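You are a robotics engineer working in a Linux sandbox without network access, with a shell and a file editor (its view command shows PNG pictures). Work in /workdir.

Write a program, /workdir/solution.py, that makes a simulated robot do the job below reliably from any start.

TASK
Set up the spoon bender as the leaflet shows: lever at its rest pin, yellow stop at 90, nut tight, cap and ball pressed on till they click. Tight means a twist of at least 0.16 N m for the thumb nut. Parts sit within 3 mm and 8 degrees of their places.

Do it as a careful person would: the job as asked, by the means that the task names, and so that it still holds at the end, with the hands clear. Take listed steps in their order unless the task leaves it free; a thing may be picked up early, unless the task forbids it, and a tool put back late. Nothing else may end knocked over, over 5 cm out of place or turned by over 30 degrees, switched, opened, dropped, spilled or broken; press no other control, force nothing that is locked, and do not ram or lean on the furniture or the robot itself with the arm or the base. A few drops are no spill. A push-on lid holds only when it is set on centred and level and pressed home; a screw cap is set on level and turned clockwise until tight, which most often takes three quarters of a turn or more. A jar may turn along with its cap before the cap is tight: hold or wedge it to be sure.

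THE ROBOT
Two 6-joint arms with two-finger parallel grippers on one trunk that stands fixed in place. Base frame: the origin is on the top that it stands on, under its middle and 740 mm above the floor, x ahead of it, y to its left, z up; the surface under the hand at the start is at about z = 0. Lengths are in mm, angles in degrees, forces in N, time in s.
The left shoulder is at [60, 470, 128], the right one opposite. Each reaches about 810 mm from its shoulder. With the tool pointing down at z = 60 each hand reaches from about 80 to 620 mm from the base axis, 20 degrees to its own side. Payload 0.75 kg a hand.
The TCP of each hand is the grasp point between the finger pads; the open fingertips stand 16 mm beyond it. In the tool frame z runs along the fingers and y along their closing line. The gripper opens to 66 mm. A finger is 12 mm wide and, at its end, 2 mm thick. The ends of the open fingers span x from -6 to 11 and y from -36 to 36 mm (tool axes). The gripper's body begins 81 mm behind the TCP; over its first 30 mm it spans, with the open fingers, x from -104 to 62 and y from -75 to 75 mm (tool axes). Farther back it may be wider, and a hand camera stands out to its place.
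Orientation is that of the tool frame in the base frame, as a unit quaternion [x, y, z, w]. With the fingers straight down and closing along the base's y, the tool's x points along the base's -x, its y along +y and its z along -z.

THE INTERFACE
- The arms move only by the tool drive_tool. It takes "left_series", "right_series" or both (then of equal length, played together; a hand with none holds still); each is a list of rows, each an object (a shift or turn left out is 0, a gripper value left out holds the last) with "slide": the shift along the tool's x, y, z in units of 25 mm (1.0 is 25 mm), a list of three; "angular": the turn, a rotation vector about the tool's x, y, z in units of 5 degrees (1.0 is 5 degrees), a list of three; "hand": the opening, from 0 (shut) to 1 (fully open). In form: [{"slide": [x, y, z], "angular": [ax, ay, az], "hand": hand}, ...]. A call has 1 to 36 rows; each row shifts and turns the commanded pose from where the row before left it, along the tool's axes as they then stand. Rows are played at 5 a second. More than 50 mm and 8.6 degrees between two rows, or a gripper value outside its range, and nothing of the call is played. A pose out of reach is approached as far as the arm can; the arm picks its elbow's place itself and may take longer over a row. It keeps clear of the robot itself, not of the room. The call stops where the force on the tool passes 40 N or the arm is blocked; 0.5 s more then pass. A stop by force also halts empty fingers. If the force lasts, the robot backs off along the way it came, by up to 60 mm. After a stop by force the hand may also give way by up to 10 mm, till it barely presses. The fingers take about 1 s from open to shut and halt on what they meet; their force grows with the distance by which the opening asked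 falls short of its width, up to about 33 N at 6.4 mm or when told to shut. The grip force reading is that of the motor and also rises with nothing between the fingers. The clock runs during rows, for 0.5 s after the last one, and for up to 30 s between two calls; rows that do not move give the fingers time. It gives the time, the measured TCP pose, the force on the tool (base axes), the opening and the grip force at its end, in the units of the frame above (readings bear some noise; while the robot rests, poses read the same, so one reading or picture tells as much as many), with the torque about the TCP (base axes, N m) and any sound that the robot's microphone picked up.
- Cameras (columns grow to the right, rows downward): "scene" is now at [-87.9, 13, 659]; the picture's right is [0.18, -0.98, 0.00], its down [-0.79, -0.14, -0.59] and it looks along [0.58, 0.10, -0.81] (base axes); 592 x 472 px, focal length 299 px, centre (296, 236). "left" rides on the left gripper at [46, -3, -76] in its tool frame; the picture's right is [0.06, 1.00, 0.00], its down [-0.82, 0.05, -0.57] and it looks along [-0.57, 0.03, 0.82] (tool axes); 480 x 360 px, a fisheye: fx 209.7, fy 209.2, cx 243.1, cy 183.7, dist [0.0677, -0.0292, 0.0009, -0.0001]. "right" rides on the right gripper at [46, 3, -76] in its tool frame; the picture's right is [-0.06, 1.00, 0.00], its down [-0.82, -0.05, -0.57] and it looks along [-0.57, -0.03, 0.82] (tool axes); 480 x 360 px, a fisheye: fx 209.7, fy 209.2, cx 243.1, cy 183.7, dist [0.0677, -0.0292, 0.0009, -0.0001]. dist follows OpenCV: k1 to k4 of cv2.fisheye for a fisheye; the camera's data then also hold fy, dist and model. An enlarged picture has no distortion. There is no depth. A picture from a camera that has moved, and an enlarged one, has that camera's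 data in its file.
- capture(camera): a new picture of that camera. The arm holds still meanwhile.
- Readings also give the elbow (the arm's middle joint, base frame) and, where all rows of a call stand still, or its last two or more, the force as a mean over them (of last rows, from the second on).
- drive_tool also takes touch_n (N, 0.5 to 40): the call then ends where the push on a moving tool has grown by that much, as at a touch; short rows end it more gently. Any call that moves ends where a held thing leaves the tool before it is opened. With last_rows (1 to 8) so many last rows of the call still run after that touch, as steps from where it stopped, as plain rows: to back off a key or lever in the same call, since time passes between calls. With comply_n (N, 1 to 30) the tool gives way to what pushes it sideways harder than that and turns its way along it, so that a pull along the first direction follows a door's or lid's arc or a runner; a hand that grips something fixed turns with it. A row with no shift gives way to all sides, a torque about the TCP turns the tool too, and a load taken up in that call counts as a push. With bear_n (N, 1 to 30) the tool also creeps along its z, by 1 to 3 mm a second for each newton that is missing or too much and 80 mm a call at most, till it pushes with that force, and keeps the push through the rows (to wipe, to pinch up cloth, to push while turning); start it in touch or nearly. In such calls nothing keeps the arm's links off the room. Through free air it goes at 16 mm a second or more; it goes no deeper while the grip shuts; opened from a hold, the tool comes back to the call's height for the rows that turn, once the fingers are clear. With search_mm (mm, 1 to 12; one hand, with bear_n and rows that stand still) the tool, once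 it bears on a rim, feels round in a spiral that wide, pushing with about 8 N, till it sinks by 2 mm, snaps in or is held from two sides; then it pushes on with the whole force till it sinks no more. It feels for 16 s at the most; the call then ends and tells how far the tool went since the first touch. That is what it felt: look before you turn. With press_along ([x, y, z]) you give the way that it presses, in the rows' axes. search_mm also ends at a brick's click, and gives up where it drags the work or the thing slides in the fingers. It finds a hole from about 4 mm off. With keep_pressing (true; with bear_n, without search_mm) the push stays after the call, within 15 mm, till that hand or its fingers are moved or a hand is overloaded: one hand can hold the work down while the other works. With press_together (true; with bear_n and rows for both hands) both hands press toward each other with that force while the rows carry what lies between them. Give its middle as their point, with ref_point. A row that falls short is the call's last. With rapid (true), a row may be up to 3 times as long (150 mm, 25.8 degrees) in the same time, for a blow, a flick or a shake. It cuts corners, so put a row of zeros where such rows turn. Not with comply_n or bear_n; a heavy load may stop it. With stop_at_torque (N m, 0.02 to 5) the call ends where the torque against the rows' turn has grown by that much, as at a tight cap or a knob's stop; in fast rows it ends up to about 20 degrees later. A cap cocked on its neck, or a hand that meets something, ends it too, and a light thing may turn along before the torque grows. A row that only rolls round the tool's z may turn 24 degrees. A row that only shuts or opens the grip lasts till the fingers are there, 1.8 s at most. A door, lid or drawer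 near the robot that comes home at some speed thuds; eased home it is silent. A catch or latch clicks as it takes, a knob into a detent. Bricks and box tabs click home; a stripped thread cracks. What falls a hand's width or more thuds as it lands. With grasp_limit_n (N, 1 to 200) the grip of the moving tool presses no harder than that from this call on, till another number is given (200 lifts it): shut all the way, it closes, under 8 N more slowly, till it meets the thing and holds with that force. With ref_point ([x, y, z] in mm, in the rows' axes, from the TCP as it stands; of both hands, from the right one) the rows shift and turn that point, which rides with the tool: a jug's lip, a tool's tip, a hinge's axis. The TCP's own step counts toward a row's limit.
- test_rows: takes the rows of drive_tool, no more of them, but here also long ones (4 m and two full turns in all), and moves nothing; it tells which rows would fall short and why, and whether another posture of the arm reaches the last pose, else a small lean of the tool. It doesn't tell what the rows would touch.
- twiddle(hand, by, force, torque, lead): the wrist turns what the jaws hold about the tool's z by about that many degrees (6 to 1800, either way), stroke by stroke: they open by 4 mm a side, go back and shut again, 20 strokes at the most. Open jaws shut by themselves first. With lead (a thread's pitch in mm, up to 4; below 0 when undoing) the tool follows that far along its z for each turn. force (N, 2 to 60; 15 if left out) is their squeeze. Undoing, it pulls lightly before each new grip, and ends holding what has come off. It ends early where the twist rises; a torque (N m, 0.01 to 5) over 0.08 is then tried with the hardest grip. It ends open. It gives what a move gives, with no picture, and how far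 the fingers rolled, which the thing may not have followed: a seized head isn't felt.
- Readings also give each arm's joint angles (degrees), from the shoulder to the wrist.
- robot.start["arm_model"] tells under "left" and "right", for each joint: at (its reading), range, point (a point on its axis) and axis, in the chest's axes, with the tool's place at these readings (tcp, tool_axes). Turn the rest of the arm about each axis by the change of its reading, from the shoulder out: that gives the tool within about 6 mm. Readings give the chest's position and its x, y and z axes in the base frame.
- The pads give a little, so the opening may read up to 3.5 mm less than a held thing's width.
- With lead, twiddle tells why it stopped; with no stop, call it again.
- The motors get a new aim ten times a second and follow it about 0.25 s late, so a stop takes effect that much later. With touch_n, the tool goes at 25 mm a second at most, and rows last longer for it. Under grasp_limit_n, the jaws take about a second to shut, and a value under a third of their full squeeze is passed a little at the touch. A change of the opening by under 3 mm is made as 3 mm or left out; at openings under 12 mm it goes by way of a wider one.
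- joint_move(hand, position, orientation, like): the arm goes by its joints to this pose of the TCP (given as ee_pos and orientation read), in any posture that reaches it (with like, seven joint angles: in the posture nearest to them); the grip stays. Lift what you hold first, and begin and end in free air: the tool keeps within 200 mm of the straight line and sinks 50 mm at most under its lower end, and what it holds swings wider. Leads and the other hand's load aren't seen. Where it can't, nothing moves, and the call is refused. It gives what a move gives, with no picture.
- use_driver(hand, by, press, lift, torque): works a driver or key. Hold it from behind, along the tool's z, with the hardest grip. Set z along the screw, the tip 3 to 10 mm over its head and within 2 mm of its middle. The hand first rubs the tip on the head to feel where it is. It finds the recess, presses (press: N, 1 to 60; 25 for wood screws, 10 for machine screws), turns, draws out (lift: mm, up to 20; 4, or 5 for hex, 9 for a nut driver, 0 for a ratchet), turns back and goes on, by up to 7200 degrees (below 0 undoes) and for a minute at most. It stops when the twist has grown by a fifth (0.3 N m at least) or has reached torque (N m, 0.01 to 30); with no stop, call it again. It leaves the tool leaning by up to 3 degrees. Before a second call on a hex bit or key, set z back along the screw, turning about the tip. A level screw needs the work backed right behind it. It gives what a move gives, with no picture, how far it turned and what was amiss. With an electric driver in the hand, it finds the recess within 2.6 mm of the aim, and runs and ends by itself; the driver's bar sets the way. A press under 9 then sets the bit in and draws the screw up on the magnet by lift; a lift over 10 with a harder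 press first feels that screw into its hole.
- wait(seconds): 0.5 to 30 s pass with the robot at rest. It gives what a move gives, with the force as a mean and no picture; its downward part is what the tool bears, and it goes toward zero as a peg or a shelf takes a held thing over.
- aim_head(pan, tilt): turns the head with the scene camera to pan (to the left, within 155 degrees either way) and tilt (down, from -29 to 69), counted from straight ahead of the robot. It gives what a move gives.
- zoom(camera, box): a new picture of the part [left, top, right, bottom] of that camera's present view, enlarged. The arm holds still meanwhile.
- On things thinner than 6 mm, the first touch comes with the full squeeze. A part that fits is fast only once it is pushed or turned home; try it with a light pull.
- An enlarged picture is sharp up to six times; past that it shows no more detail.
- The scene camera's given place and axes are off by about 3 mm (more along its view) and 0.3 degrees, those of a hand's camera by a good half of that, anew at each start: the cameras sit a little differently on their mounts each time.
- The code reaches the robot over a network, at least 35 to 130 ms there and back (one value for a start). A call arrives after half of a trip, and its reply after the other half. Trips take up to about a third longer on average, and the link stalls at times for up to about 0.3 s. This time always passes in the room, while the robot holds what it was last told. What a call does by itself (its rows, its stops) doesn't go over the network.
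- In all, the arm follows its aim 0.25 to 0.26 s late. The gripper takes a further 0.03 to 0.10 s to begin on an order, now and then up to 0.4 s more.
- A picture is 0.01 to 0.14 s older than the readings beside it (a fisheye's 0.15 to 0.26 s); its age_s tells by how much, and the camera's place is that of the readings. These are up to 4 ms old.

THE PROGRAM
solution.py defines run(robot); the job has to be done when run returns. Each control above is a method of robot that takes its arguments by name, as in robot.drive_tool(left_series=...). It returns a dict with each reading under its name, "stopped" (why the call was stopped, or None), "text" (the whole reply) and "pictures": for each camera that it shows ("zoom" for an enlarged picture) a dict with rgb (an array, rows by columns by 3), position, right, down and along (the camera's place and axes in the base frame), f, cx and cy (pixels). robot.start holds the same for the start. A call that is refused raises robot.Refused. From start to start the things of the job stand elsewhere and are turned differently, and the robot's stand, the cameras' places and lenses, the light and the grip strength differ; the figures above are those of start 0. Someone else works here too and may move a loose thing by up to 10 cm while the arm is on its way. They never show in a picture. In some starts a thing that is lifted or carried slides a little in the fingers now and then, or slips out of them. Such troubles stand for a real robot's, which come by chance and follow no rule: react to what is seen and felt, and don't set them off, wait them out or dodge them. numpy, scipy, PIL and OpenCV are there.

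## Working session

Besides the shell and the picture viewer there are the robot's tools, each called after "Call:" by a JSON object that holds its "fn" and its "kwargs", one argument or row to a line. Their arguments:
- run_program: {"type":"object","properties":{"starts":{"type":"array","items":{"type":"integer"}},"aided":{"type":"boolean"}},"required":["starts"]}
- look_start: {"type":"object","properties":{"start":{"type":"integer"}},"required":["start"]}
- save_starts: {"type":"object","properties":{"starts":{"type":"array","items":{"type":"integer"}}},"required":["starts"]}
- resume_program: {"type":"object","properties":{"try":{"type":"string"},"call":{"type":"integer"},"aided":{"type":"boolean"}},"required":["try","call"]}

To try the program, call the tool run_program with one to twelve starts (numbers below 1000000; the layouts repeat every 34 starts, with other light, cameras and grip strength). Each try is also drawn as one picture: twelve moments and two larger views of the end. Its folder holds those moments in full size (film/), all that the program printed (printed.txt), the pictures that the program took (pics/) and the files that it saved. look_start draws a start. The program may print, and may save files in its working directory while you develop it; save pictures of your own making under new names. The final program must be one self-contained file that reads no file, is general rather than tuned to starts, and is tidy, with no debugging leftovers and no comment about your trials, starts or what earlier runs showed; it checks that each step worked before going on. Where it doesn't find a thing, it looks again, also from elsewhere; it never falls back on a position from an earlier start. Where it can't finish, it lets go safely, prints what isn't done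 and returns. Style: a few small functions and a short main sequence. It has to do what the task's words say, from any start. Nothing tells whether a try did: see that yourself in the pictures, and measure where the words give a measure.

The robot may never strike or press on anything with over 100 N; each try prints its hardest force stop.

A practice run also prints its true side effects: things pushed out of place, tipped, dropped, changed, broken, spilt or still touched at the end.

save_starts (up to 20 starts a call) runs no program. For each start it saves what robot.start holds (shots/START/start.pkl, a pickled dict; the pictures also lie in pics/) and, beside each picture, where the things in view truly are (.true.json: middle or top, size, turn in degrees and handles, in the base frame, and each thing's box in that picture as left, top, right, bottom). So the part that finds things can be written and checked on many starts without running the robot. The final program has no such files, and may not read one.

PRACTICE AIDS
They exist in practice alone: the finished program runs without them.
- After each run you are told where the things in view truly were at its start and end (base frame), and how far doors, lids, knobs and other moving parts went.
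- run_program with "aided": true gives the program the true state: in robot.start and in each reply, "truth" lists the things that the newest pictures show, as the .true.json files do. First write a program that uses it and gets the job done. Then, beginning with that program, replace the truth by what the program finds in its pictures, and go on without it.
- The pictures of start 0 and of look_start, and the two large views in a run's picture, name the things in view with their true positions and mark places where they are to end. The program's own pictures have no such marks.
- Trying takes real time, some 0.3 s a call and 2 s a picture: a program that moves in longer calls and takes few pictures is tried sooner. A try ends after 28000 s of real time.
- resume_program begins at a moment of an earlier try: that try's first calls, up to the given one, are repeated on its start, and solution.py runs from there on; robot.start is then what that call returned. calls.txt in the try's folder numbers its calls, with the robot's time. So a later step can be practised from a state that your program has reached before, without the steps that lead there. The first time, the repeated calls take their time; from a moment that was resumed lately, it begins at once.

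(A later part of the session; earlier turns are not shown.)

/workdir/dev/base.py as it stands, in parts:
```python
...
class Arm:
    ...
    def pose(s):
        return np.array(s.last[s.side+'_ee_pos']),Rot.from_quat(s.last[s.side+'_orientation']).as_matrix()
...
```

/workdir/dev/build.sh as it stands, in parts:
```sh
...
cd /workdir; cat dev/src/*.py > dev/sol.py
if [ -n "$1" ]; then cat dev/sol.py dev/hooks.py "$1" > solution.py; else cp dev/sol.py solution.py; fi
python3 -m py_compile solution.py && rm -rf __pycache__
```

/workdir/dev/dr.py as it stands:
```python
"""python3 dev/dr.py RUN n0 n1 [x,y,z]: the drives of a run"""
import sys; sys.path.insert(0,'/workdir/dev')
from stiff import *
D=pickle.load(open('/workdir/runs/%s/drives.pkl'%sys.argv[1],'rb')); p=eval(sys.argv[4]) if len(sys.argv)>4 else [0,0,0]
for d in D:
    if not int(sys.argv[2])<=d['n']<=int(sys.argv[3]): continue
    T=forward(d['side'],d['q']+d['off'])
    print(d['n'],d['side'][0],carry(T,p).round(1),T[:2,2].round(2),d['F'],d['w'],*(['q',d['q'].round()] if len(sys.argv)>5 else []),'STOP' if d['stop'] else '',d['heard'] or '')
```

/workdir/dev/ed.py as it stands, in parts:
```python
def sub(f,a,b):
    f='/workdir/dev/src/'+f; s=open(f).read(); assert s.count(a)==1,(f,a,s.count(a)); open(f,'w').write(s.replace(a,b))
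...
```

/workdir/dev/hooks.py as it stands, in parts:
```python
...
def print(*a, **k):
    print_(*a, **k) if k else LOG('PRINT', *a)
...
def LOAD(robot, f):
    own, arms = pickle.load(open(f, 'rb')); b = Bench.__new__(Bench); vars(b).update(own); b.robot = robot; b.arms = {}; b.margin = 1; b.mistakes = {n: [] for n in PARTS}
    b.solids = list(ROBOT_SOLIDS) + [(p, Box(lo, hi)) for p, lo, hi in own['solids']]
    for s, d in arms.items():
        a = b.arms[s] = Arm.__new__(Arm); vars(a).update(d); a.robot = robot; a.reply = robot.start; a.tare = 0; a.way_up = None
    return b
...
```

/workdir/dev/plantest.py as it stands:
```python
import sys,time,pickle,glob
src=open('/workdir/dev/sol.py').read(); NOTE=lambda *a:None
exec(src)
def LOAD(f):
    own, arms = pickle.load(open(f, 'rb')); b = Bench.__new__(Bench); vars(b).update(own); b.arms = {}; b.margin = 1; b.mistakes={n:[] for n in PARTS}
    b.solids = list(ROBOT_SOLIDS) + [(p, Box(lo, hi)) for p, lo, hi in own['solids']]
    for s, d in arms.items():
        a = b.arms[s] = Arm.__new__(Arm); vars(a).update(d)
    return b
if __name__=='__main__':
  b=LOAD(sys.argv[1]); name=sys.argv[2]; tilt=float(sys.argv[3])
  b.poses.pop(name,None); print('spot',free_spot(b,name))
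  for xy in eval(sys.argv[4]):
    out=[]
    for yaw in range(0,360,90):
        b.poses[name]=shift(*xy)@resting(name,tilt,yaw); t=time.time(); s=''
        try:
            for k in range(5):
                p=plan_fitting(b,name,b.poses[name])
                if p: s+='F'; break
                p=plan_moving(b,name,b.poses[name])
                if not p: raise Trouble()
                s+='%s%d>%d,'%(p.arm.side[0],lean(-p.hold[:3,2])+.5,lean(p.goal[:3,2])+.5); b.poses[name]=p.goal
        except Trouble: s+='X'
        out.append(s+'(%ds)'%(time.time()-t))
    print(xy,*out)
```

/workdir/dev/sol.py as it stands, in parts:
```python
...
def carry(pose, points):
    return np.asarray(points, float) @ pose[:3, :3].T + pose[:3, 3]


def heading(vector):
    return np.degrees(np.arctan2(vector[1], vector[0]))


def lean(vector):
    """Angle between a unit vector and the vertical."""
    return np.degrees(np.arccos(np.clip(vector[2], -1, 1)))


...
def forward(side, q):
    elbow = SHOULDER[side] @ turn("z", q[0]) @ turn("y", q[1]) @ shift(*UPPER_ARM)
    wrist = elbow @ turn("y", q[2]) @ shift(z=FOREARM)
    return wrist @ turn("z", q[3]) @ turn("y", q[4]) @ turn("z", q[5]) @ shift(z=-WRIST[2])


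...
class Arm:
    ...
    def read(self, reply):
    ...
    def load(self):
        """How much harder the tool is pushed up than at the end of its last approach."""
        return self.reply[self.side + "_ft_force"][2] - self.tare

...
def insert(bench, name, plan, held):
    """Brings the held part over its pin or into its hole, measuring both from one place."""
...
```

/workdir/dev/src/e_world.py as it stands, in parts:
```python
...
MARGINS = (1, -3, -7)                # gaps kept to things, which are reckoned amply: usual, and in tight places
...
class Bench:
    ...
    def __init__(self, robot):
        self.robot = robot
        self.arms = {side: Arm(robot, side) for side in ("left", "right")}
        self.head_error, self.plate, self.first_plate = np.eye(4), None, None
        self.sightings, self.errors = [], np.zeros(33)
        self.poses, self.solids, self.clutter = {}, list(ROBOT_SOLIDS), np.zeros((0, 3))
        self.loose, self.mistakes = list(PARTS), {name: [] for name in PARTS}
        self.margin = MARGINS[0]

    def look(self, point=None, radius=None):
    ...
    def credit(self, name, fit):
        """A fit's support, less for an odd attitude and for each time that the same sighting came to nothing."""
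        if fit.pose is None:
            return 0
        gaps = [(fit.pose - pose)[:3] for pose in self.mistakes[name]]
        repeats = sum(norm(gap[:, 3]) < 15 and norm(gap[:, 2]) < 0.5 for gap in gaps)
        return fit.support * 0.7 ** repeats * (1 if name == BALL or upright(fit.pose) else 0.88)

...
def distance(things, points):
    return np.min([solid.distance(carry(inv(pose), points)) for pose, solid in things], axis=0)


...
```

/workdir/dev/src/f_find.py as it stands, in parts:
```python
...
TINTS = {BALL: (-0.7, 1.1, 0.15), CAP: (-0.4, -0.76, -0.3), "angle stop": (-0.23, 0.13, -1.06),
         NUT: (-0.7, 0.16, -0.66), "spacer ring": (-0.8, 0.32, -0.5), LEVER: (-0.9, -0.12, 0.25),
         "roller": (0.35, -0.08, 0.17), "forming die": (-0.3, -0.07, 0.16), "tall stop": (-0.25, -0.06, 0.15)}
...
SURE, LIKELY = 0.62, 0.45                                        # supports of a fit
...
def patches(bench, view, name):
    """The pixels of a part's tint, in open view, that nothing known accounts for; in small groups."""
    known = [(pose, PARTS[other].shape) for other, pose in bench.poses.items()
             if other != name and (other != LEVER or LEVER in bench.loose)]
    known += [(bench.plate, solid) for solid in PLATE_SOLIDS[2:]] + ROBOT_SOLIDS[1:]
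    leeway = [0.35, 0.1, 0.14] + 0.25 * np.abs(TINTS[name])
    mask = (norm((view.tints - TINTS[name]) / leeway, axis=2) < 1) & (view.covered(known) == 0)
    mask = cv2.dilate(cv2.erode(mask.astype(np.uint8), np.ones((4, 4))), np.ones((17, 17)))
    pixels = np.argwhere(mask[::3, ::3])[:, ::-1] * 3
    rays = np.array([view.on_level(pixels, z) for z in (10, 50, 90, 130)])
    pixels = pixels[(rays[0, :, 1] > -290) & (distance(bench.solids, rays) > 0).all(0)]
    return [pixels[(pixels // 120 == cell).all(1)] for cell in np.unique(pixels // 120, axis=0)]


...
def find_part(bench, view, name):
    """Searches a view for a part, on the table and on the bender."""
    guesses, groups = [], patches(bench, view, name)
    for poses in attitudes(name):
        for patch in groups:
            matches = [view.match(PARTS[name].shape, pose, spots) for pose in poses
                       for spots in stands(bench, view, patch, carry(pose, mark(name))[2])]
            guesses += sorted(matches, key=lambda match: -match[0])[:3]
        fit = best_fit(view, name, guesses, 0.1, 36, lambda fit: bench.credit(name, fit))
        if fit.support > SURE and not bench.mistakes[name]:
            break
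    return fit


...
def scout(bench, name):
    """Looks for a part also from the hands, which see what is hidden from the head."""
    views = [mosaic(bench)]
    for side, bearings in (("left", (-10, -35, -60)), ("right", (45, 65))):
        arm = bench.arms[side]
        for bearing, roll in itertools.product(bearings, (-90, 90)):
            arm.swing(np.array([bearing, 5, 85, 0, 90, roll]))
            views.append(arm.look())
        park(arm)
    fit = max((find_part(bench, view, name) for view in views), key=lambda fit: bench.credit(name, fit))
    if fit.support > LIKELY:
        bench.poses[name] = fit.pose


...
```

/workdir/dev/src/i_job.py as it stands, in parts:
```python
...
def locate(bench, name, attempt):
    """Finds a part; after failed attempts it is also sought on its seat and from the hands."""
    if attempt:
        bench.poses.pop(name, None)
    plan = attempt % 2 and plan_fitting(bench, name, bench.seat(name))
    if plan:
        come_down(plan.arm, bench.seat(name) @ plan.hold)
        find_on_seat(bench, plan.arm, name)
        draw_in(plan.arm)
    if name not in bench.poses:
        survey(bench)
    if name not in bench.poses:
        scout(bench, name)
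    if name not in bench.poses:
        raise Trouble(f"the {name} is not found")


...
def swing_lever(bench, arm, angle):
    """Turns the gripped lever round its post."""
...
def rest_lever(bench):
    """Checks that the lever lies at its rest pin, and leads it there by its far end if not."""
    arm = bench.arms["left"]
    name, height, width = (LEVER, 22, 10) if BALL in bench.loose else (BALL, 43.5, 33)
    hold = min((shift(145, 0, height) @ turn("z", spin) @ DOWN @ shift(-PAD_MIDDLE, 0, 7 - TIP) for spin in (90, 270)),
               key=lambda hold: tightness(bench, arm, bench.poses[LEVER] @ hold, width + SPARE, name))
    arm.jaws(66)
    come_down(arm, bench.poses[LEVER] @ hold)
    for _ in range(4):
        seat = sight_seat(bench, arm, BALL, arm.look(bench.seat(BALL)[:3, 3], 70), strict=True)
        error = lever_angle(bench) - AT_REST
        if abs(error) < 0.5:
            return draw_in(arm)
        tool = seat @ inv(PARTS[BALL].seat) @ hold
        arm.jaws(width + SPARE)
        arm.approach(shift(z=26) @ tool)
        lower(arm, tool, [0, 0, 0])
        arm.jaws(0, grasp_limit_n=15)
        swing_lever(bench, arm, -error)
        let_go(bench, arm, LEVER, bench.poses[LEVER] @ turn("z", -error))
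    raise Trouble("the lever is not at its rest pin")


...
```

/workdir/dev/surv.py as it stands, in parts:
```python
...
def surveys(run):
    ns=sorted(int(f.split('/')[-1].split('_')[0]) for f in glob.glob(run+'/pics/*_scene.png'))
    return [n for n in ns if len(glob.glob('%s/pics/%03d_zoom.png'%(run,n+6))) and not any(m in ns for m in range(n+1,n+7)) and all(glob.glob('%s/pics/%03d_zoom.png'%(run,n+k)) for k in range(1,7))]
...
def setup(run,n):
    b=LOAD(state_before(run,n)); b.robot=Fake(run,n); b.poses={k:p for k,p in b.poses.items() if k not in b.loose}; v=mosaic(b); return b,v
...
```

View /workdir/view/m.png

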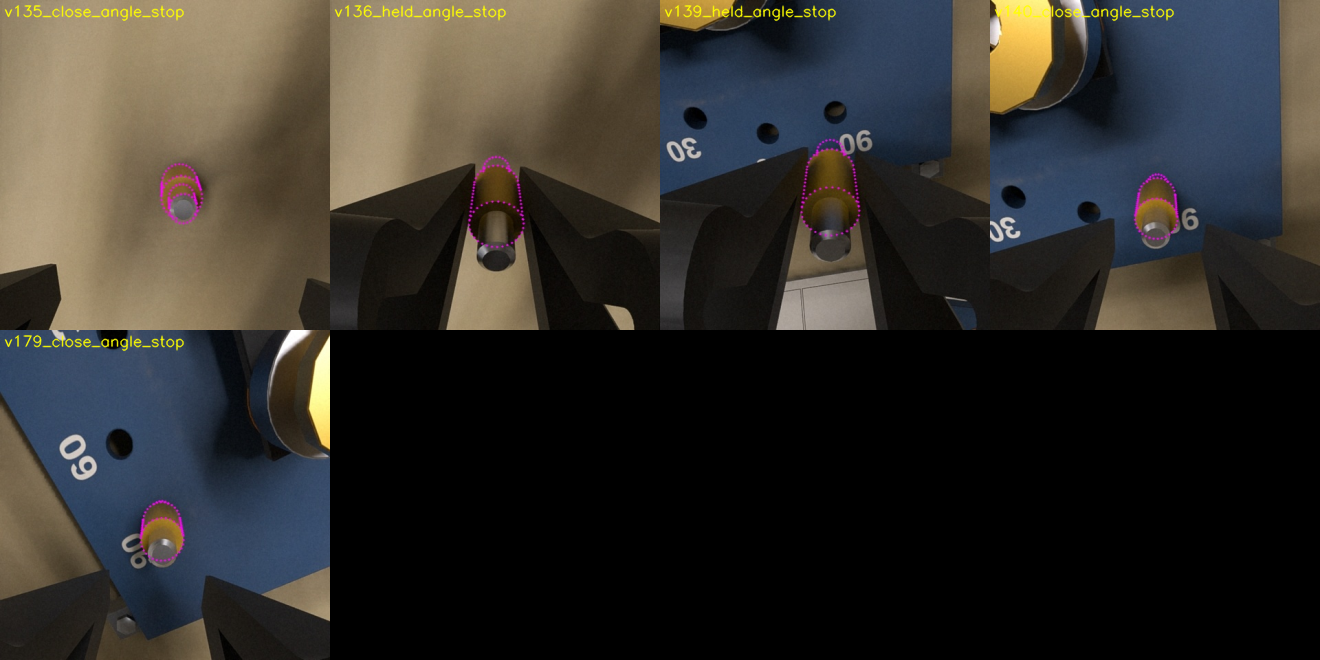

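```bash
cd /workdir; R=runs/030_start1; sed -n '/== tall stop 5/,$p' $R/log.txt | cut -c1-190 | sed -n '4,14p'; tail -3 $R/log.txt | cut -c1-190; tail -12 $R/calls.txt | cut -c1-200; sed -n '/^  tight/,/== roller 0/p' $R/log.txt | grep -v tight | cut -c1-100 | head -20; python3 dev/dr.py 030_start1 1424 1432 "[0,0,0]" q | cut -c1-150
```

```text
survey {} 16033
PRINT scout (array([-117., -222.,   12.]), 90)
   # 1428 {'right hand out of reach, approached as far as the arm can': "row 23 (row 23: the arm would meet the robot's body; short by 5.0 mm a"}
PRINT the arm did not get where it was sent
   # 1429 {'right hand out of reach, approached as far as the arm can': "row 1 (row 1: the arm would meet the robot's body; short by 29.0 mm an"}
PRINT the arm did not get where it was sent
   # 1430 {'right hand out of reach, approached as far as the arm can': "row 1 (row 1: the arm would meet the robot's body; short by 31.0 mm an"}
PRINT the arm did not get where it was sent
   # 1431 {'right hand out of reach, approached as far as the arm can': "row 1 (row 1: the arm would meet the robot's body; short by 30.0 mm an"}
PRINT the arm did not get where it was sent
   # 1432 {'right hand out of reach, approached as far as the arm can': "row 1 (row 1: the arm would meet the robot's body; short by 29.0 mm an"}
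   # 1435 {'right hand out of reach, approached as far as the arm can': "row 1 (row 1: the arm would meet the robot's body; short by 30.0 mm an"}
PRINT the arm did not get where it was sent
PRINT Not done: tall stop
1427 2593.1 s drive_tool
1428 2598.3 s drive_tool
1429 2599.1 s drive_tool
1430 2599.9 s drive_tool
1431 2600.7 s drive_tool
1432 2601.5 s drive_tool
1433 2602.3 s drive_tool
1434 2603.1 s drive_tool
1435 2603.9 s drive_tool
1436 2604.0 s capture
1437 2604.1 s zoom
1438 2604.2 s capture
  close v75 sup 0.83
  seat [-0.21  0.11  0.35 -0.   -0.01 -0.  ]
  lever -0.84 v78 sup 0.96
  lever -1.06 v80 sup 0.95
  lever -1.08 v82 sup 0.95
  lever 0.54 v84 sup 0.99
PRINT the lever is not at its rest pin
  lever -0.78 v86 sup 0.89
state 665 roller
== roller 0 t 1110.8
1424 r [ 223.7 -119.5  220.8] [-0.  0.] [1.7, 1.8, 0.9] 65.9 q [66.  6. 84. -2. 92. 90.]  
1426 r [ 313.9 -431.   243.4] [ 0.01 -0.01] [3.5, 1.1, 2.2] 65.9 q [ 10. -19. 106.  -3.  94.   2.]  
1427 r [ 313.3 -431.8  243.2] [ 0.01 -0.01] [-0.8, 0.2, 0.7] 65.9 q [ 10. -19. 107.  -3.  94.   2.]  
1428 r [ -92.2 -136.7  196.6] [-0.03 -0.03] [2.5, -3.7, -3.0] 65.9 q [114.   3.  93.  -0.  87.  19.]  
1429 r [ -92.8 -136.3  196.5] [-0.03 -0.03] [2.2, -4.5, -2.5] 65.9 q [114.   3.  92.  -0.  87.  19.]  
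1430 r [ -92.8 -136.2  196.6] [-0.03 -0.03] [1.5, -4.2, -1.9] 65.9 q [114.   3.  92.  -0.  87.  19.]  
1431 r [ -92.9 -136.1  196.7] [-0.03 -0.03] [1.6, -3.3, -0.8] 65.9 q [114.   3.  92.  -0.  87.  19.]  
1432 r [ -93.  -136.1  196.8] [-0.03 -0.03] [3.0, -4.5, -1.5] 65.9 q [114.   3.  92.  -0.  87.  19.]  
```

```bash
cd /workdir; python3 - <<'E'
import sys; sys.path.insert(0,'dev')
from ed import *
sub('e_world.py','''        self.margin = MARGINS[0]
''','''        self.strayed, self.margin = set(), MARGINS[0]
''')
sub('f_find.py','''    pixels = pixels[(rays[0, :, 1] > -290) & (distance(bench.solids, rays) > 0).all(0)]
''','''    nearest = [40, -430 if name in bench.strayed else -290]      # another job's parts lie to the right
    pixels = pixels[(rays[0, :, :2] > nearest).all(1) & (distance(bench.solids, rays) > 0).all(0)]
''')
sub('f_find.py','if fit.support > SURE and not bench.mistakes[name]:','if fit.support > SURE and name not in bench.strayed:')
sub('f_find.py','("right", (45, 65))','("right", (20, 45, 65))')
sub('i_job.py','''        bench.poses.pop(name, None)
    plan = attempt''','''        bench.poses.pop(name, None)
        bench.strayed.add(name)
    plan = attempt''')
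sub('i_job.py','''        swing_lever(bench, arm, -error)
''','''        run_up = max(3 - error, 0)       # it always comes from the same side, as the grip has some play
        swing_lever(bench, arm, run_up)
        swing_lever(bench, arm, -error - run_up)
''')
for f in ('dev/hooks.py','dev/plantest.py'):
    s=open(f).read().replace("b.margin = 1;","b.margin = 1; b.strayed = set();"); open(f,'w').write(s)
E
dev/build.sh dev/none.py; export OMP_NUM_THREADS=1 OPENBLAS_NUM_THREADS=1; cat > /tmp/a.py <<'E'
import sys; sys.path.insert(0,'/workdir/dev')
from surv import *
np.set_printoptions(suppress=True,precision=0,linewidth=200)
for run in ('runs/030_start0','runs/030_start1','runs/030_start3'):
    L=open(run+'/log.txt').read().split('\n'); st={int(l.split()[1]):' '.join(l.split()[2:]) for l in L if l.startswith('state')}; seen=set()
    for n in surveys(run)[1:]:
        name=st[max(k for k in st if k<=n)]
        if name in seen: continue
        seen.add(name); b,v=setup(run,n); t=time.time(); b.strayed={name}
        for k in TINTS:
            if k==name: break
            if k in b.loose:
                f=find_part(b,v,k)
                if b.credit(k,f)>SURE: b.poses[k]=f.pose
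        t=time.time(); f=find_part(b,v,name)
        print(run[-1],name,'%.2f'%f.support,None if f.pose is None else (f.pose[:3,3],round(lean(f.pose[:3,2]))),'t%.0f'%(time.time()-t))
E
python3 /tmp/a.py
```

```text
0 spacer ring 0.95 (array([411.,  77.,  30.]), 0) t0
0 bending lever 0.86 (array([331.,  -5.,  -0.]), 0) t21
0 forming die 0.86 (array([231., 186.,  -0.]), 0) t8
0 thumb nut 0.88 (array([372., 306.,   8.]), 64) t1
0 roller 0.85 (array([345.,  23.,  13.]), 90) t4
0 push cap 0.97 (array([102., 217.,  -0.]), 0) t1
0 ball handle 0.85 (array([379., 292.,  11.]), 81) t1
0 angle stop 0.84 (array([145.,  -7.,  42.]), 180) t1
1 spacer ring 1.00 (array([336., 144.,  30.]), 0) t0
1 bending lever 0.95 (array([324., -62.,  -0.]), 0) t23
1 forming die 0.86 (array([424., 369.,  -0.]), 0) t7
1 thumb nut 0.94 (array([239., 491.,   8.]), 64) t1
1 roller 0.80 (array([538., -12.,  13.]), 90) t4
1 push cap 0.97 (array([227.,  -9.,  -0.]), 0) t0
1 ball handle 0.87 (array([142.,   9.,  11.]), 81) t1
1 angle stop 0.60 (array([398., 193.,  35.]), 80) t1
1 tall stop 0.82 (array([ 636., -282.,   12.]), 90) t10
3 spacer ring 0.87 (array([470.,  49.,  -0.]), 0) t1
3 bending lever 0.93 (array([293.,   6.,  -0.]), 0) t19
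3 forming die 0.81 (array([355., 386.,  18.]), 90) t6
3 thumb nut 0.80 (array([190., 362.,  24.]), 180) t0
3 roller 0.95 (array([515.,  94.,  -0.]), 0) t3
3 push cap 0.98 (array([ 219., -361.,   -0.]), 0) t0
```

Call:
{"fn": "run_program", "kwargs": {
  "starts": [34,36,37,38,46],
  "aided": true
}}

```text
start 34: the program ran to its end; ended at 1295 s after 928 calls; force stops 0; side effects: none; picture: runs/031_start34/film.png
truly, at the start (base frame, mm): spacer ring middle [209.0, 101.0, 4.0], turned -155.0 degrees; bending lever middle [407.0, -8.0, 22.0], turned 2.0 degrees; forming die middle [191.0, 265.0, 12.0], turned 99.0 degrees; roller middle [458.0, 303.0, 12.0], turned 169.0 degrees; tall stop middle [592.0, -162.0, 29.0], turned 179.0 degrees; angle stop middle [428.0, -110.0, 25.0], turned -92.0 degrees; thumb nut middle [384.0, 300.0, 12.0], turned 30.0 degrees; push cap middle [194.0, 10.0, 8.0], turned -72.0 degrees; ball handle middle [449.0, 191.0, 15.0], turned 43.0 degrees; leaflet middle [624.0, -490.0, 133.0], turned -90.0 degrees; long tube middle [380.0, -290.0, 10.0], turned 0.0 degrees; clamp bar middle [370.0, -690.0, 6.0], turned -90.0 degrees; long tube middle [400.0, -230.0, 10.0], turned 0.0 degrees; locating stop middle [442.0, -757.0, 29.0], turned -90.0 degrees; locating stop middle [498.0, -757.0, 29.0], turned -90.0 degrees; short tube middle [360.0, -170.0, 10.0], turned 0.0 degrees
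truly, at the end (base frame, mm): spacer ring middle [325.0, 180.0, 34.0], turned -35.0 degrees; bending lever middle [324.0, 109.0, 60.0], turned -91.0 degrees; forming die middle [325.0, 180.0, 60.0], turned -81.0 degrees; roller middle [325.0, 143.0, 60.0], turned 19.0 degrees; tall stop middle [289.0, 222.0, 43.0], turned -31.0 degrees; angle stop middle [386.0, 202.0, 35.0], turned -89.0 degrees; thumb nut middle [325.0, 180.0, 85.0], turned 162.0 degrees; push cap middle [325.0, 143.0, 81.0], turned -71.0 degrees; ball handle middle [324.0, 35.0, 73.0], turned 47.0 degrees; long tube middle [380.0, -290.0, 10.0], turned 0.0 degrees; long tube middle [400.0, -230.0, 10.0], turned 0.0 degrees; clamp bar middle [370.0, -690.0, 6.0], turned -90.0 degrees; leaflet middle [624.0, -490.0, 133.0], turned -90.0 degrees; short tube middle [360.0, -170.0, 10.0], turned 0.0 degrees; short tube middle [480.0, -170.0, 10.0], turned 0.0 degrees; locating stop middle [442.0, -757.0, 29.0], turned -90.0 degrees
  return _methods._mean(a, axis=axis, dtype=dtype,
  ret = um.true_divide(

start 36: the program ran to its end; ended at 1236 s after 814 calls; force stops 1, the hardest at 40 N; side effects: none; picture: runs/031_start36/film.png
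truly, at the start (base frame, mm): spacer ring middle [206.0, 421.0, 4.0], turned -53.0 degrees; bending lever middle [263.0, -54.0, 22.0], turned 0.0 degrees; forming die middle [108.0, 138.0, 12.0], turned -32.0 degrees; roller middle [420.0, 172.0, 12.0], turned 147.0 degrees; tall stop middle [418.0, -50.0, 29.0], turned 2.0 degrees; angle stop middle [277.0, -161.0, 21.0], turned -47.0 degrees; thumb nut middle [219.0, 266.0, 12.0], turned 36.0 degrees; push cap middle [120.0, -46.0, 8.0], turned 88.0 degrees; ball handle middle [176.0, 16.0, 15.0], turned 179.0 degrees; leaflet middle [574.0, -540.0, 133.0], turned -90.0 degrees; long tube middle [330.0, -340.0, 10.0], turned 0.0 degrees; long tube middle [350.0, -280.0, 10.0], turned 0.0 degrees; short tube middle [430.0, -220.0, 10.0], turned 0.0 degrees; short tube middle [310.0, -220.0, 10.0], turned 0.0 degrees; clamp bar middle [320.0, -740.0, 6.0], turned -90.0 degrees; locating stop middle [392.0, -807.0, 29.0], turned -90.0 degrees
truly, at the end (base frame, mm): spacer ring middle [275.0, 130.0, 34.0], turned -55.0 degrees; bending lever middle [275.0, 58.0, 60.0], turned -90.0 degrees; forming die middle [275.0, 130.0, 60.0], turned -27.0 degrees; roller middle [275.0, 93.0, 60.0], turned -150.0 degrees; tall stop middle [239.0, 172.0, 43.0], turned 67.0 degrees; angle stop middle [336.0, 152.0, 35.0], turned -17.0 degrees; thumb nut middle [275.0, 130.0, 85.0], turned 103.0 degrees; push cap middle [275.0, 93.0, 81.0], turned 149.0 degrees; ball handle middle [274.0, -15.0, 73.0], turned 48.0 degrees; long tube middle [330.0, -340.0, 10.0], turned 0.0 degrees; long tube middle [350.0, -280.0, 10.0], turned 0.0 degrees; short tube middle [310.0, -220.0, 10.0], turned 0.0 degrees; leaflet middle [574.0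, -540.0, 133.0], turned -90.0 degrees; short tube middle [430.0, -220.0, 10.0], turned 0.0 degrees; clamp bar middle [320.0, -740.0, 6.0], turned -90.0 degrees; short stop rack middle [410.0, -140.0, 10.0], turned -90.0 degrees

start 37: the program ran to its end; ended at 1372 s after 935 calls; force stops 0; side effects: none; picture: runs/031_start37/film.png
truly, at the start (base frame, mm): spacer ring middle [445.0, 306.0, 4.0], turned -50.0 degrees; bending lever middle [364.0, 2.0, 22.0], turned -1.0 degrees; forming die middle [216.0, 433.0, 12.0], turned 117.0 degrees; roller middle [447.0, 116.0, 12.0], turned -93.0 degrees; tall stop middle [559.0, -155.0, 29.0], turned 151.0 degrees; angle stop middle [454.0, -49.0, 21.0], turned 27.0 degrees; thumb nut middle [246.0, 333.0, 12.0], turned -44.0 degrees; push cap middle [364.0, -74.0, 8.0], turned 104.0 degrees; ball handle middle [251.0, -85.0, 15.0], turned 136.0 degrees; leaflet middle [624.0, -490.0, 133.0], turned -90.0 degrees; long tube middle [380.0, -290.0, 10.0], turned 0.0 degrees; clamp bar middle [370.0, -690.0, 6.0], turned -90.0 degrees; long tube middle [400.0, -230.0, 10.0], turned 0.0 degrees; locating stop middle [442.0, -757.0, 29.0], turned -90.0 degrees; locating stop middle [498.0, -757.0, 29.0], turned -90.0 degrees; short tube middle [360.0, -170.0, 10.0], turned 0.0 degrees
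truly, at the end (base frame, mm): spacer ring middle [325.0, 180.0, 34.0], turned 39.0 degrees; bending lever middle [325.0, 108.0, 60.0], turned -90.0 degrees; forming die middle [325.0, 180.0, 60.0], turned -123.0 degrees; roller middle [325.0, 143.0, 60.0], turned 177.0 degrees; tall stop middle [289.0, 222.0, 43.0], turned 91.0 degrees; angle stop middle [386.0, 202.0, 35.0], turned 26.0 degrees; thumb nut middle [325.0, 180.0, 85.0], turned 85.0 degrees; push cap middle [325.0, 143.0, 81.0], turned -16.0 degrees; ball handle middle [325.0, 35.0, 73.0], turned 90.0 degrees; long tube middle [380.0, -290.0, 10.0], turned 0.0 degrees; long tube middle [400.0, -230.0, 10.0], turned 0.0 degrees; clamp bar middle [370.0, -690.0, 6.0], turned -90.0 degrees; leaflet middle [624.0, -490.0, 133.0], turned -90.0 degrees; short tube middle [360.0, -170.0, 10.0], turned 0.0 degrees; short tube middle [480.0, -170.0, 10.0], turned 0.0 degrees; locating stop middle [442.0, -757.0, 29.0], turned -90.0 degrees

start 38: the program ran to its end; ended at 1071 s after 721 calls; force stops 0; side effects: none; picture: runs/031_start38/film.png
truly, at the start (base frame, mm): spacer ring middle [275.0, 429.0, 4.0], turned 99.0 degrees; bending lever middle [283.0, 52.0, 22.0], turned -11.0 degrees; forming die middle [207.0, 194.0, 12.0], turned 159.0 degrees; roller middle [353.0, 389.0, 12.0], turned 21.0 degrees; tall stop middle [539.0, -31.0, 29.0], turned -87.0 degrees; angle stop middle [521.0, 55.0, 21.0], turned -59.0 degrees; thumb nut middle [474.0, 351.0, 12.0], turned -135.0 degrees; push cap middle [181.0, -20.0, 8.0], turned 44.0 degrees; ball handle middle [370.0, -60.0, 15.0], turned -116.0 degrees; short tube middle [360.0, -120.0, 10.0], turned 0.0 degrees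; short stop rack middle [460.0, -40.0, 10.0], turned -90.0 degrees; long tube middle [400.0, -180.0, 10.0], turned 0.0 degrees; short tube middle [480.0, -120.0, 10.0], turned 0.0 degrees; long tube middle [380.0, -240.0, 10.0], turned 0.0 degrees; leaflet middle [616.0, 330.0, 133.0], turned -92.0 degrees
truly, at the end (base frame, mm): spacer ring middle [325.0, 230.0, 34.0], turned 71.0 degrees; bending lever middle [325.0, 159.0, 60.0], turned -90.0 degrees; forming die middle [325.0, 230.0, 60.0], turned 9.0 degrees; roller middle [325.0, 193.0, 60.0], turned 51.0 degrees; tall stop middle [289.0, 272.0, 43.0], turned -119.0 degrees; angle stop middle [386.0, 252.0, 35.0], turned 60.0 degrees; thumb nut middle [325.0, 230.0, 85.0], turned -95.0 degrees; push cap middle [325.0, 193.0, 81.0], turned 163.0 degrees; ball handle middle [324.0, 85.0, 73.0], turned 143.0 degrees; clamp bar middle [370.0, -640.0, 6.0], turned -90.0 degrees; long tube middle [380.0, -240.0, 10.0], turned 0.0 degrees; leaflet middle [624.0, -440.0, 133.0], turned -90.0 degrees; leaflet middle [616.0, 330.0, 133.0], turned -92.0 degrees; long tube middle [400.0, -180.0, 10.0], turned 0.0 degrees; locating stop middle [442.0, -707.0, 29.0], turned -90.0 degrees; short tube middle [360.0, -120.0, 10.0], turned 0.0 degrees

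start 46: the program ran to its end; ended at 1879 s after 1325 calls; force stops 0; side effects: none; picture: runs/031_start46/film.png
truly, at the start (base frame, mm): spacer ring middle [188.0, 165.0, 4.0], turned -137.0 degrees; bending lever middle [303.0, -123.0, 22.0], turned 176.0 degrees; forming die middle [464.0, 108.0, 12.0], turned -71.0 degrees; roller middle [442.0, 270.0, 12.0], turned 129.0 degrees; tall stop middle [483.0, -142.0, 33.0], turned -88.0 degrees; angle stop middle [433.0, -144.0, 25.0], turned -88.0 degrees; thumb nut middle [382.0, 302.0, 12.0], turned 15.0 degrees; push cap middle [185.0, -109.0, 8.0], turned 68.0 degrees; ball handle middle [578.0, -140.0, 15.0], turned 68.0 degrees; short stop rack middle [458.0, -143.0, 10.0], turned -88.0 degrees; short tube middle [360.0, -220.0, 10.0], turned 0.0 degrees; short tube middle [480.0, -220.0, 10.0], turned 0.0 degrees; long tube middle [400.0, -280.0, 10.0], turned 0.0 degrees; leaflet middle [624.0, 112.0, 133.0], turned -91.0 degrees; long tube middle [380.0, -340.0, 10.0], turned 0.0 degrees
truly, at the end (base frame, mm): spacer ring middle [325.0, 130.0, 34.0], turned 72.0 degrees; bending lever middle [325.0, 58.0, 60.0], turned -90.0 degrees; forming die middle [325.0, 130.0, 60.0], turned -166.0 degrees; roller middle [325.0, 93.0, 60.0], turned -54.0 degrees; tall stop middle [289.0, 172.0, 43.0], turned -175.0 degrees; angle stop middle [386.0, 152.0, 35.0], turned -117.0 degrees; thumb nut middle [325.0, 130.0, 85.0], turned 15.0 degrees; push cap middle [325.0, 93.0, 81.0], turned -24.0 degrees; ball handle middle [325.0, -15.0, 73.0], turned 52.0 degrees; long tube middle [380.0, -340.0, 10.0], turned 0.0 degrees; long tube middle [400.0, -280.0, 10.0], turned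 0.0 degrees; short tube middle [360.0, -220.0, 10.0], turned 0.0 degrees; short tube middle [480.0, -220.0, 10.0], turned 0.0 degrees; leaflet middle [624.0, -540.0, 133.0], turned -90.0 degrees; clamp bar middle [370.0, -740.0, 6.0], turned -90.0 degrees; short stop rack middle [451.0, -148.0, 10.0], turned -86.0 degrees
```

```bash
cd /workdir; cat > dev/s.sh <<'E'
#!/bin/bash
python3 /workdir/dev/sum.py "$@" | sed -E -e 's/ #[0-9]* left went: \[[^]]*\](, : sank)?//g' -e 's/ #[0-9]* snap P ([0-9]+) \[[^]]*\] \[[^]]*\]/ snap\1/' -e 's/ h[0-3]( |$)/ /g' -e 's/ h[0-3]( |$)/ /g' -e 's/ #[0-9]* : tq//g' -e 's/array//' -e 's/ <([lr]) 0\/0>/ \1/g' -e 's/^[a-z]+ ([a-z]+ [0-9]) @[0-9]+/\1/' -e 's/^roller ([0-9]) @[0-9]+/roller \1/' | cut -c1-260
E
chmod +x dev/s.sh; dev/s.sh 031
```

```text
##### 031_start34
ring 0: V[(ring,(204,103,0,0))] l S0.1 z1.4
lever 0: l S-1.9 z0.2 L1.30 L0.64 L0.66 L0.57 !!lever is not at its rest pin L0.73 L-0.04
die 0: l S-0.4 z0.6
nut 0: l S9.8|240|||||||237 T(-131.8,0.04,0.35) z0.3 L-0.04
roller 0: l L0.18(0.37) L0.18(0.37) S0.2 L0.06 z0.9
cap 0: l L0.04 S0.9 L-0.02 z1.3 snap18 L0.03 z0.9
handle 0: V[] <l 47/35> l h5 L0.10 S0.5 L0.08 z0.4 snap18 L0.13 z-1.5 L0.20
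stop 0: r l S1.4 z1.7
stop 0: <r 15/15> l S0.1 z0.4 L0.20 L0.23 L-0.48 !!The spoon bender is set up.
JUDGE spac 0.0 bend 1.0 form 0.0 thum 0.5 roll 0.5 push 0.5 ball 0.7 angl 0.2 tall 0.1
##### 031_start36
ring 0: l S0.1 z0.5
lever 0: c(v22 0.35) c(v22 0.35) !!bending lever is not where it was seen
lever 1: c(v23 0.25) z35.0~2 V[(lever,(129,-100,0,0))] <l 5/5> #119 : DROP !!part slipped out of fingers
lever 2: V[(lever,(127,-96,0,0))] <l 5/5> S-0.8 z0.5 L3.37 L0.08
die 0: l S0.1 z-0.0
nut 0: l h2(0.57) S9.4|113|||||||240 T(-137.8,0.03,0.36) z-0.1 L0.06
roller 0: l L0.04(0.29) L0.04(0.29) S0.1 L0.08 z0.8
cap 0: l L0.07 S8.7 S0.7 L0.25 z1.4 snap18 L0.25 z0.4
handle 0: <r 60/24> h4r6 l L0.25 S18.4 S0.2 L0.61 z1.7 snap18 L0.61 z0.4 L0.52 L-0.87 L0.57 L0.32 #678 : F 40 N !!lever is not at its rest pin L-0.32
stop 0: r l S15.6 S0.7 z3.2
stop 0: <l 20/20> S15.3 S8.2~2 S-0.7 z0.6 L-0.34 !!The spoon bender is set up.
JUDGE spac 0.0 bend 0.5 form 0.0 thum 0.5 roll 0.5 push 0.5 ball 0.7 angl 0.2 tall 0.1
##### 031_start37
ring 0: l S0.6 z1.6
lever 0: l !!grip missed bending lever
lever 1: c(v23 0.29) z32.1 V[(lever,(210,-41,0,0))] l S-0.1 z0.3 L4.05 L-0.32
die 0: l #207 left hand out of reach, approached as far as arm can: "row 1 (row  #208 left hand out of reach, approached as far as arm can: "row 1 (row  #209 left hand out of reach, approached as far as arm can: "row 1 (row  #212 left hand out of reach, approa
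die 2: V[(die,(216,429,0,0))] l S25.0 S-0.3 z0.3
nut 0: l h1(0.57) S9.2|77|||||||267 T(-140.2,0.05,0.35) z0.2 L-0.32
roller 0: l L-0.32 S0.2 L-0.36 z0.3
cap 0: r l L-0.33 S0.5 L-0.31 z0.8 snap18 L-0.34 z-0.1
handle 0: <r 50/31> l L-0.40 S0.5 L0.46 z0.2 snap18 L0.46 z-1.0 L0.55 L0.88 L0.27 L0.04
stop 0: !!arm did not get where it was sent
stop 1: c(v96 0.24) z15.6 V[(angle,(456,-53,-1,0))] r l S0.6 z1.5
stop 0: <r 5/5> h4 l S0.4 z0.5 L0.04 !!The spoon bender is set up.
JUDGE spac 0.0 bend 0.5 form 0.0 thum 0.5 roll 0.5 push 0.5 ball 0.3 angl 0.2 tall 0.1
##### 031_start38
ring 0: l S1.2 z1.4
lever 0: l S34.7 S0.1 z0.3 L1.01 L-1.02 L-0.48
die 0: l S0.1 z0.9
nut 0: c(v42 0.59) c(v42 0.59) l h4(0.52) S9.5|55||||||||73 T(-139.3,0.02,0.37) z-0.2 L-0.53
roller 0: l L-0.59(0.39) L-0.61(0.39) S33.0 S-0.2 L-0.45 z1.4
cap 0: l L-0.54 S1.2 L-0.47 z1.3 snap32 L-0.47 z0.5
handle 0: <l 40/41> c(v70 0.40) REPLAN [-22.19  1.18 10.48] [ -3.73 -80.74 -0. ] <r 55/26> l L-0.57 S1.2 L-0.49 z0.1 snap18 L-0.50 z-1.0 L-0.35
stop 0: <l 15/15> S3.0 z3.9
stop 0: <r 25/25> l S0.5 z1.1 L-0.37 !!The spoon bender is set up.
JUDGE spac 0.0 bend 0.5 form 0.0 thum 0.5 roll 0.5 push 0.5 ball 0.7 angl 0.2 tall 0.1
##### 031_start46
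ring 0: l S1.3 z0.5
lever 0: r l S-1.8 z0.2 L2.02 L-1.07 L-1.04 L1.58 !!lever is not at its rest pin L-1.02 L-1.05 L2.17 L-0.70
die 0: l S-0.2 z0.1
nut 0: l h1(0.59) S9.5|109||||||||91 z-0.1 !!thumb nut is not fast on its seat
nut 1: z-0.6|6 T(-134.2,0.08,0.48) z0.5 L-0.70
roller 0: l L-0.76(0.37) L-0.76(0.37) S-0.0 L-0.78 z0.3
cap 0: r l L-0.77 S0.7 L-0.77 z1.2 snap18 L-0.84 z-0.2
handle 0: <r 80/17> <r 45/36> l L-0.78 S19.7~3 S6.1 L0.29 z0.3 snap18 L0.10 z-0.7 L0.22 L1.55 L2.40 L-1.02 !!lever is not at its rest pin L-0.86 L0.53 L1.10 L0.32 !!lever is not at its rest pin L-0.06
stop 0: r l S16.3 S0.7 z2.0
stop 0: r l S0.1 z-0.0 L-0.03 !!The spoon bender is set up.
JUDGE spac 0.0 bend 0.5 form 0.0 thum 0.5 roll 0.5 push 0.5 ball 0.3 angl 0.2 tall 0.1
```

```bash
cd /workdir; cat > /tmp/a.py <<'E'
import sys,re,glob; sys.path.insert(0,'/workdir/dev')
from stiff import *
run=sys.argv[1]; D=pickle.load(open(run+'/drives.pkl','rb')); plate=pickle.load(open(sorted(glob.glob(run+'/state_*'))[0],'rb'))[0]['plate']
ks=[k for k,d in enumerate(D) if d['o'].get('grasp_limit_n')==15]
print([l.split()[1] for l in open(run+'/log.txt') if l.startswith('  lever')])
for k in [ks[int(i)] for i in sys.argv[2:]]:
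    s='%d: '%D[k]['n']
    for d in D[k-1:k+40]:
        p=carry(inv(plate),forward('left',d['q']+d['off'])[:3,3]); F=plate[:3,:3].T@d['F']
        s+='%.2f/%.0f[%.0f,%.0f,%.0f]w%.0f '%(heading(p),norm(p[:2]),*F,d['w'])
        if p[2]>110: break
    print(s)
E
python3 /tmp/a.py runs/031_start34 0 1 3; python3 /tmp/a.py runs/031_start46 0 1 2 8 9 10;  python3 /tmp/a.py runs/031_start36 4
```

```text
['1.30', '0.64', '0.66', '0.57', '0.73', '-0.04', '-0.04', '0.18', '0.18', '0.06', '0.04', '-0.02', '0.03', '0.10', '0.08', '0.13', '0.20', '0.20', '0.23', '-0.48']
152: 2.39/145[0,0,2]w22 2.20/144[1,-0,4]w10 2.20/144[-3,-4,1]w10 2.24/144[-6,-6,1]w10 4.15/145[-6,-6,2]w10 4.20/145[-5,-5,2]w10 4.19/145[1,-1,3]w10 4.19/145[2,1,4]w10 4.19/145[2,2,6]w10 4.18/145[6,4,5]w10 4.19/145[6,3,6]w10 4.19/145[6,4,6]w10 4.15/145[6,4,5]w10 3.97/144[6,5,5]w10 3.62/145[8,6,5]w10 0.62/144[7,7,4]w10 1.42/145[0,1,2]w10 1.69/148[5,3,-0]w22 1.38/146[1,1,-3]w22 1.37/146[1,0,-3]w22 -4.90/143[2,1,-3]w22 
182: 1.68/146[1,-0,2]w22 1.80/145[1,-0,5]w10 1.84/145[-7,-5,2]w10 3.67/145[-7,-7,1]w10 3.70/145[-7,-6,3]w10 4.02/145[-7,-6,2]w10 4.06/145[-6,-6,2]w10 4.09/145[-3,-4,3]w10 4.14/145[-2,-2,5]w10 4.14/145[-1,-2,5]w10 4.14/145[0,-0,6]w10 4.13/145[-0,-1,5]w10 4.13/145[2,0,6]w10 4.13/145[2,0,4]w10 4.13/145[2,2,4]w10 4.13/145[5,2,7]w10 4.13/145[5,3,6]w10 4.12/145[5,4,5]w10 4.12/145[5,4,5]w10 4.13/145[5,4,6]w10 4.10/145[5,4,6]w10 4.09/145[6,4,5]w10 3.01/145[8,6,4]w10 1.10/145[8,6,5]w10 1.55/145[1,2,2]w10 1.17/149[2,2,-1]w22 0.63/147[1,1,-3]w22 0.64/148[2,2,-2]w22 -4.62/144[2,2,-2]w22 
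260: 1.52/145[1,0,1]w22 1.28/144[1,1,3]w10 1.48/144[-6,-5,1]w10 3.17/145[-6,-7,1]w10 3.61/145[-6,-6,2]w10 3.64/145[-2,-4,2]w10 3.68/145[-2,-4,4]w10 3.69/145[-2,-3,4]w10 3.73/145[-0,-2,4]w10 3.69/145[0,-1,3]w10 3.73/145[1,-2,3]w10 3.73/145[5,1,6]w10 3.73/145[5,3,6]w10 3.68/145[5,3,5]w10 3.68/145[5,2,5]w10 3.69/145[5,4,6]w10 3.68/145[6,4,6]w10 3.69/145[7,4,5]w10 3.67/145[6,6,5]w10 3.68/145[8,6,4]w10 3.64/145[7,6,4]w10 3.61/145[7,5,3]w10 1.01/144[9,5,3]w10 0.74/144[8,6,4]w10 1.50/145[0,2,2]w10 1.62/147[0,2,-1]w22 1.58/148[0,1,-2]w22 -81.12/78[5,3,1]w22 
['2.02', '-1.07', '-1.04', '1.58', '-1.02', '-1.05', '2.17', '-0.70', '-0.70', '-0.76', '-0.76', '-0.78', '-0.77', '-0.77', '-0.84', '-0.78', '0.29', '0.10', '0.22', '1.55', '2.40', '-1.02', '-0.86', '0.53', '1.10', '0.32', '-0.06', '-0.03']
187: 2.90/145[1,-0,2]w21 2.69/144[-5,-2,1]w10 2.69/144[-8,-6,1]w10 2.69/144[-8,-5,1]w10 2.81/144[-9,-6,0]w10 3.67/145[-8,-6,-1]w10 3.71/145[-8,-6,1]w10 3.75/145[-0,-1,4]w10 3.74/145[1,-1,4]w10 3.74/145[2,1,5]w10 3.74/145[6,4,7]w10 3.75/145[7,4,7]w10 3.75/145[7,4,6]w10 3.75/145[7,4,6]w10 3.76/145[7,4,6]w10 3.72/145[7,6,6]w10 3.72/145[8,5,7]w10 3.72/145[8,5,6]w10 3.69/144[9,7,6]w10 3.59/144[9,8,6]w10 3.45/144[10,8,5]w10 0.29/144[9,7,5]w10 0.29/144[7,5,3]w10 0.26/144[6,3,3]w10 0.22/144[2,3,3]w10 0.18/144[4,3,3]w10 -0.22/144[-4,-2,0]w10 -0.22/144[-5,-2,-0]w10 -0.21/144[-8,-4,0]w10 -0.21/144[-6,-4,1]w9 -0.01/144[-10,-5,0]w9 0.28/145[-9,-6,-0]w9 0.32/145[-9,-6,0]w9 -0.22/144[-0,-1,0]w9 -0.38/139[-4,-3,4]w21 -0.24/140[-10,-6,-3]w22 -0.13/141[-9,-5,-2]w22 -7.23/142[12,6,2]w22 -5.49/144[11,5,2]w22 -3.03/143[8,4,2]w22 -1.69/144[2,1,1]w22 
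234: -0.07/144[1,-0,2]w22 -0.46/144[7,3,7]w10 0.80/145[-9,-6,2]w10 3.31/145[-8,-6,1]w10 3.31/145[8,4,6]w10 2.77/144[10,7,6]w10 0.13/144[9,5,4]w10 0.06/144[6,4,3]w10 0.02/144[6,5,2]w10 -0.02/144[7,4,3]w10 -0.05/144[5,4,2]w10 -0.54/144[-1,-2,0]w10 -0.54/144[-3,-2,0]w10 -0.54/144[-7,-5,-1]w10 -0.55/144[-8,-5,0]w10 -0.19/144[-8,-7,0]w10 0.37/145[-9,-6,0]w10 -0.25/144[7,2,3]w10 -0.63/144[-7,-3,-0]w22 -0.13/139[-9,-4,-4]w22 -0.05/139[-7,-4,-2]w22 -6.81/143[7,3,0]w22 -5.57/144[10,5,2]w22 -3.09/143[6,2,2]w22 -1.66/142[4,1,1]w22 -1.13/144[-4,-2,-1]w22 -0.28/145[-4,-2,0]w22 0.01/145[3,0,2]w22 -0.13/144[1,-0,3]w22 -0.21/144[2,1,2]w22 -0.14/144[1,-0,3]w22 -0.58/144[-2,-2,1]w10 1.06/144[-5,-4,0]w10 3.24/144[-7,-6,1]w10 3.25/144[8,4,7]w10 2.01/144[10,6,4]w10 0.38/144[10,7,5]w10 1.80/145[-7,-1,-4]w10 1.91/148[-3,-1,-2]w22 1.63/148[-1,0,-2]w22 1.57/148[1,0,-4]w22 
266: -0.14/144[1,-0,3]w22 -0.58/144[-2,-2,1]w10 1.06/144[-5,-4,0]w10 3.24/144[-7,-6,1]w10 3.25/144[8,4,7]w10 2.01/144[10,6,4]w10 0.38/144[10,7,5]w10 1.80/145[-7,-1,-4]w10 1.91/148[-3,-1,-2]w22 1.63/148[-1,0,-2]w22 1.57/148[1,0,-4]w22 -5.41/142[-1,-0,-3]w22 
931: 2.32/145[4,3,1]w43 2.10/145[-0,-1,1]w30 2.07/144[-4,-3,-0]w30 2.82/145[-10,-7,-1]w30 3.33/145[-10,-7,1]w30 3.34/145[11,6,4]w30 0.72/144[1,1,0]w30 0.40/144[12,7,4]w30 2.79/145[-5,-0,-4]w30 2.41/150[2,2,-3]w42 2.34/150[-8,-5,-2]w42 
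954: 3.23/144[3,1,2]w42 2.85/144[3,2,0]w30 2.84/144[1,1,-1]w30 2.84/144[2,1,-1]w30 2.77/144[-1,-1,-0]w30 2.68/144[-7,-6,0]w30 2.64/144[-8,-6,1]w30 2.75/144[-11,-7,-0]w30 3.03/145[-10,-7,-1]w30 3.15/145[10,5,4]w30 1.67/144[11,8,3]w30 -0.12/144[11,8,4]w30 -0.32/144[3,3,0]w30 -0.32/144[4,3,0]w30 -0.32/144[4,2,-1]w30 -0.31/144[1,2,0]w30 -0.33/144[-5,-2,0]w30 -0.33/144[-6,-2,0]w30 -0.32/144[-6,-3,0]w30 -0.32/144[-5,-3,-0]w30 -0.31/144[-5,-3,0]w30 -0.31/144[-9,-5,0]w30 -0.31/144[-7,-5,0]w30 -0.32/144[-9,-5,-0]w30 -0.12/144[-10,-6,0]w30 -0.12/145[-10,-7,-1]w30 -0.39/144[6,2,0]w30 -0.45/143[-3,-2,-1]w42 -0.99/141[-10,-6,-2]w42 
994: -0.08/143[5,1,2]w45 -0.24/144[4,2,2]w32 0.12/144[-10,-7,0]w32 3.04/145[-8,-7,-1]w32 4.00/145[-10,-6,-0]w32 4.08/145[-10,-6,0]w32 4.08/145[-8,-5,0]w32 4.08/145[5,1,4]w32 4.12/145[7,4,7]w32 4.12/145[7,4,7]w32 4.09/145[8,5,6]w32 4.09/145[9,6,5]w32 4.09/145[10,6,6]w32 3.97/145[10,5,6]w32 3.93/145[4,4,3]w32 3.76/144[11,7,6]w32 3.44/144[11,7,6]w32 0.24/144[11,6,4]w32 -0.04/144[3,3,1]w32 -0.08/144[2,3,1]w32 -0.07/144[-6,-3,0]w32 -0.08/144[-5,-2,1]w32 -0.08/144[-6,-3,0]w32 -0.09/144[-8,-3,0]w32 -0.08/144[-9,-4,0]w32 -0.09/144[-9,-5,1]w32 -0.05/144[-11,-6,0]w32 -0.05/144[-12,-6,1]w32 0.08/145[-10,-6,-0]w32 0.31/145[-11,-7,0]w32 -0.12/144[-1,-1,-0]w31 -0.03/139[-8,-5,-1]w43 0.50/141[-10,-6,-3]w43 
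['3.37', '0.08', '0.06', '0.04', '0.04', '0.08', '0.07', '0.25', '0.25', '0.25', '0.61', '0.61', '0.52', '-0.87', '0.57', '0.32', '-0.32', '-0.34']
655: 1.03/145[1,1,2]w44 1.18/145[-2,-2,2]w32 1.22/145[-8,-6,2]w32 2.57/145[-10,-7,2]w32 3.32/145[-10,-6,2]w32 3.47/145[-10,-7,2]w32 3.51/145[5,2,8]w32 3.44/145[8,5,7]w32 3.03/144[9,7,6]w32 0.68/144[10,7,6]w32 0.23/144[4,4,2]w32 0.20/144[5,5,3]w32 0.15/144[5,5,4]w32 0.08/144[4,5,3]w32 -0.09/144[-1,0,0]w32 -0.09/144[-1,-1,-1]w32 -0.09/144[-4,-2,-0]w32 -0.08/144[-5,-2,0]w32 -0.08/144[-8,-2,0]w32 -0.09/144[-6,-3,-1]w32 -0.08/144[-7,-4,1]w32 -0.08/144[-9,-5,-0]w32 -0.09/144[-8,-6,1]w32 -0.04/144[-9,-6,1]w32 0.37/144[3,1,2]w32 0.36/145[-2,-1,1]w32 0.22/145[-2,-2,-1]w44 0.35/146[-4,-2,-1]w44 
```

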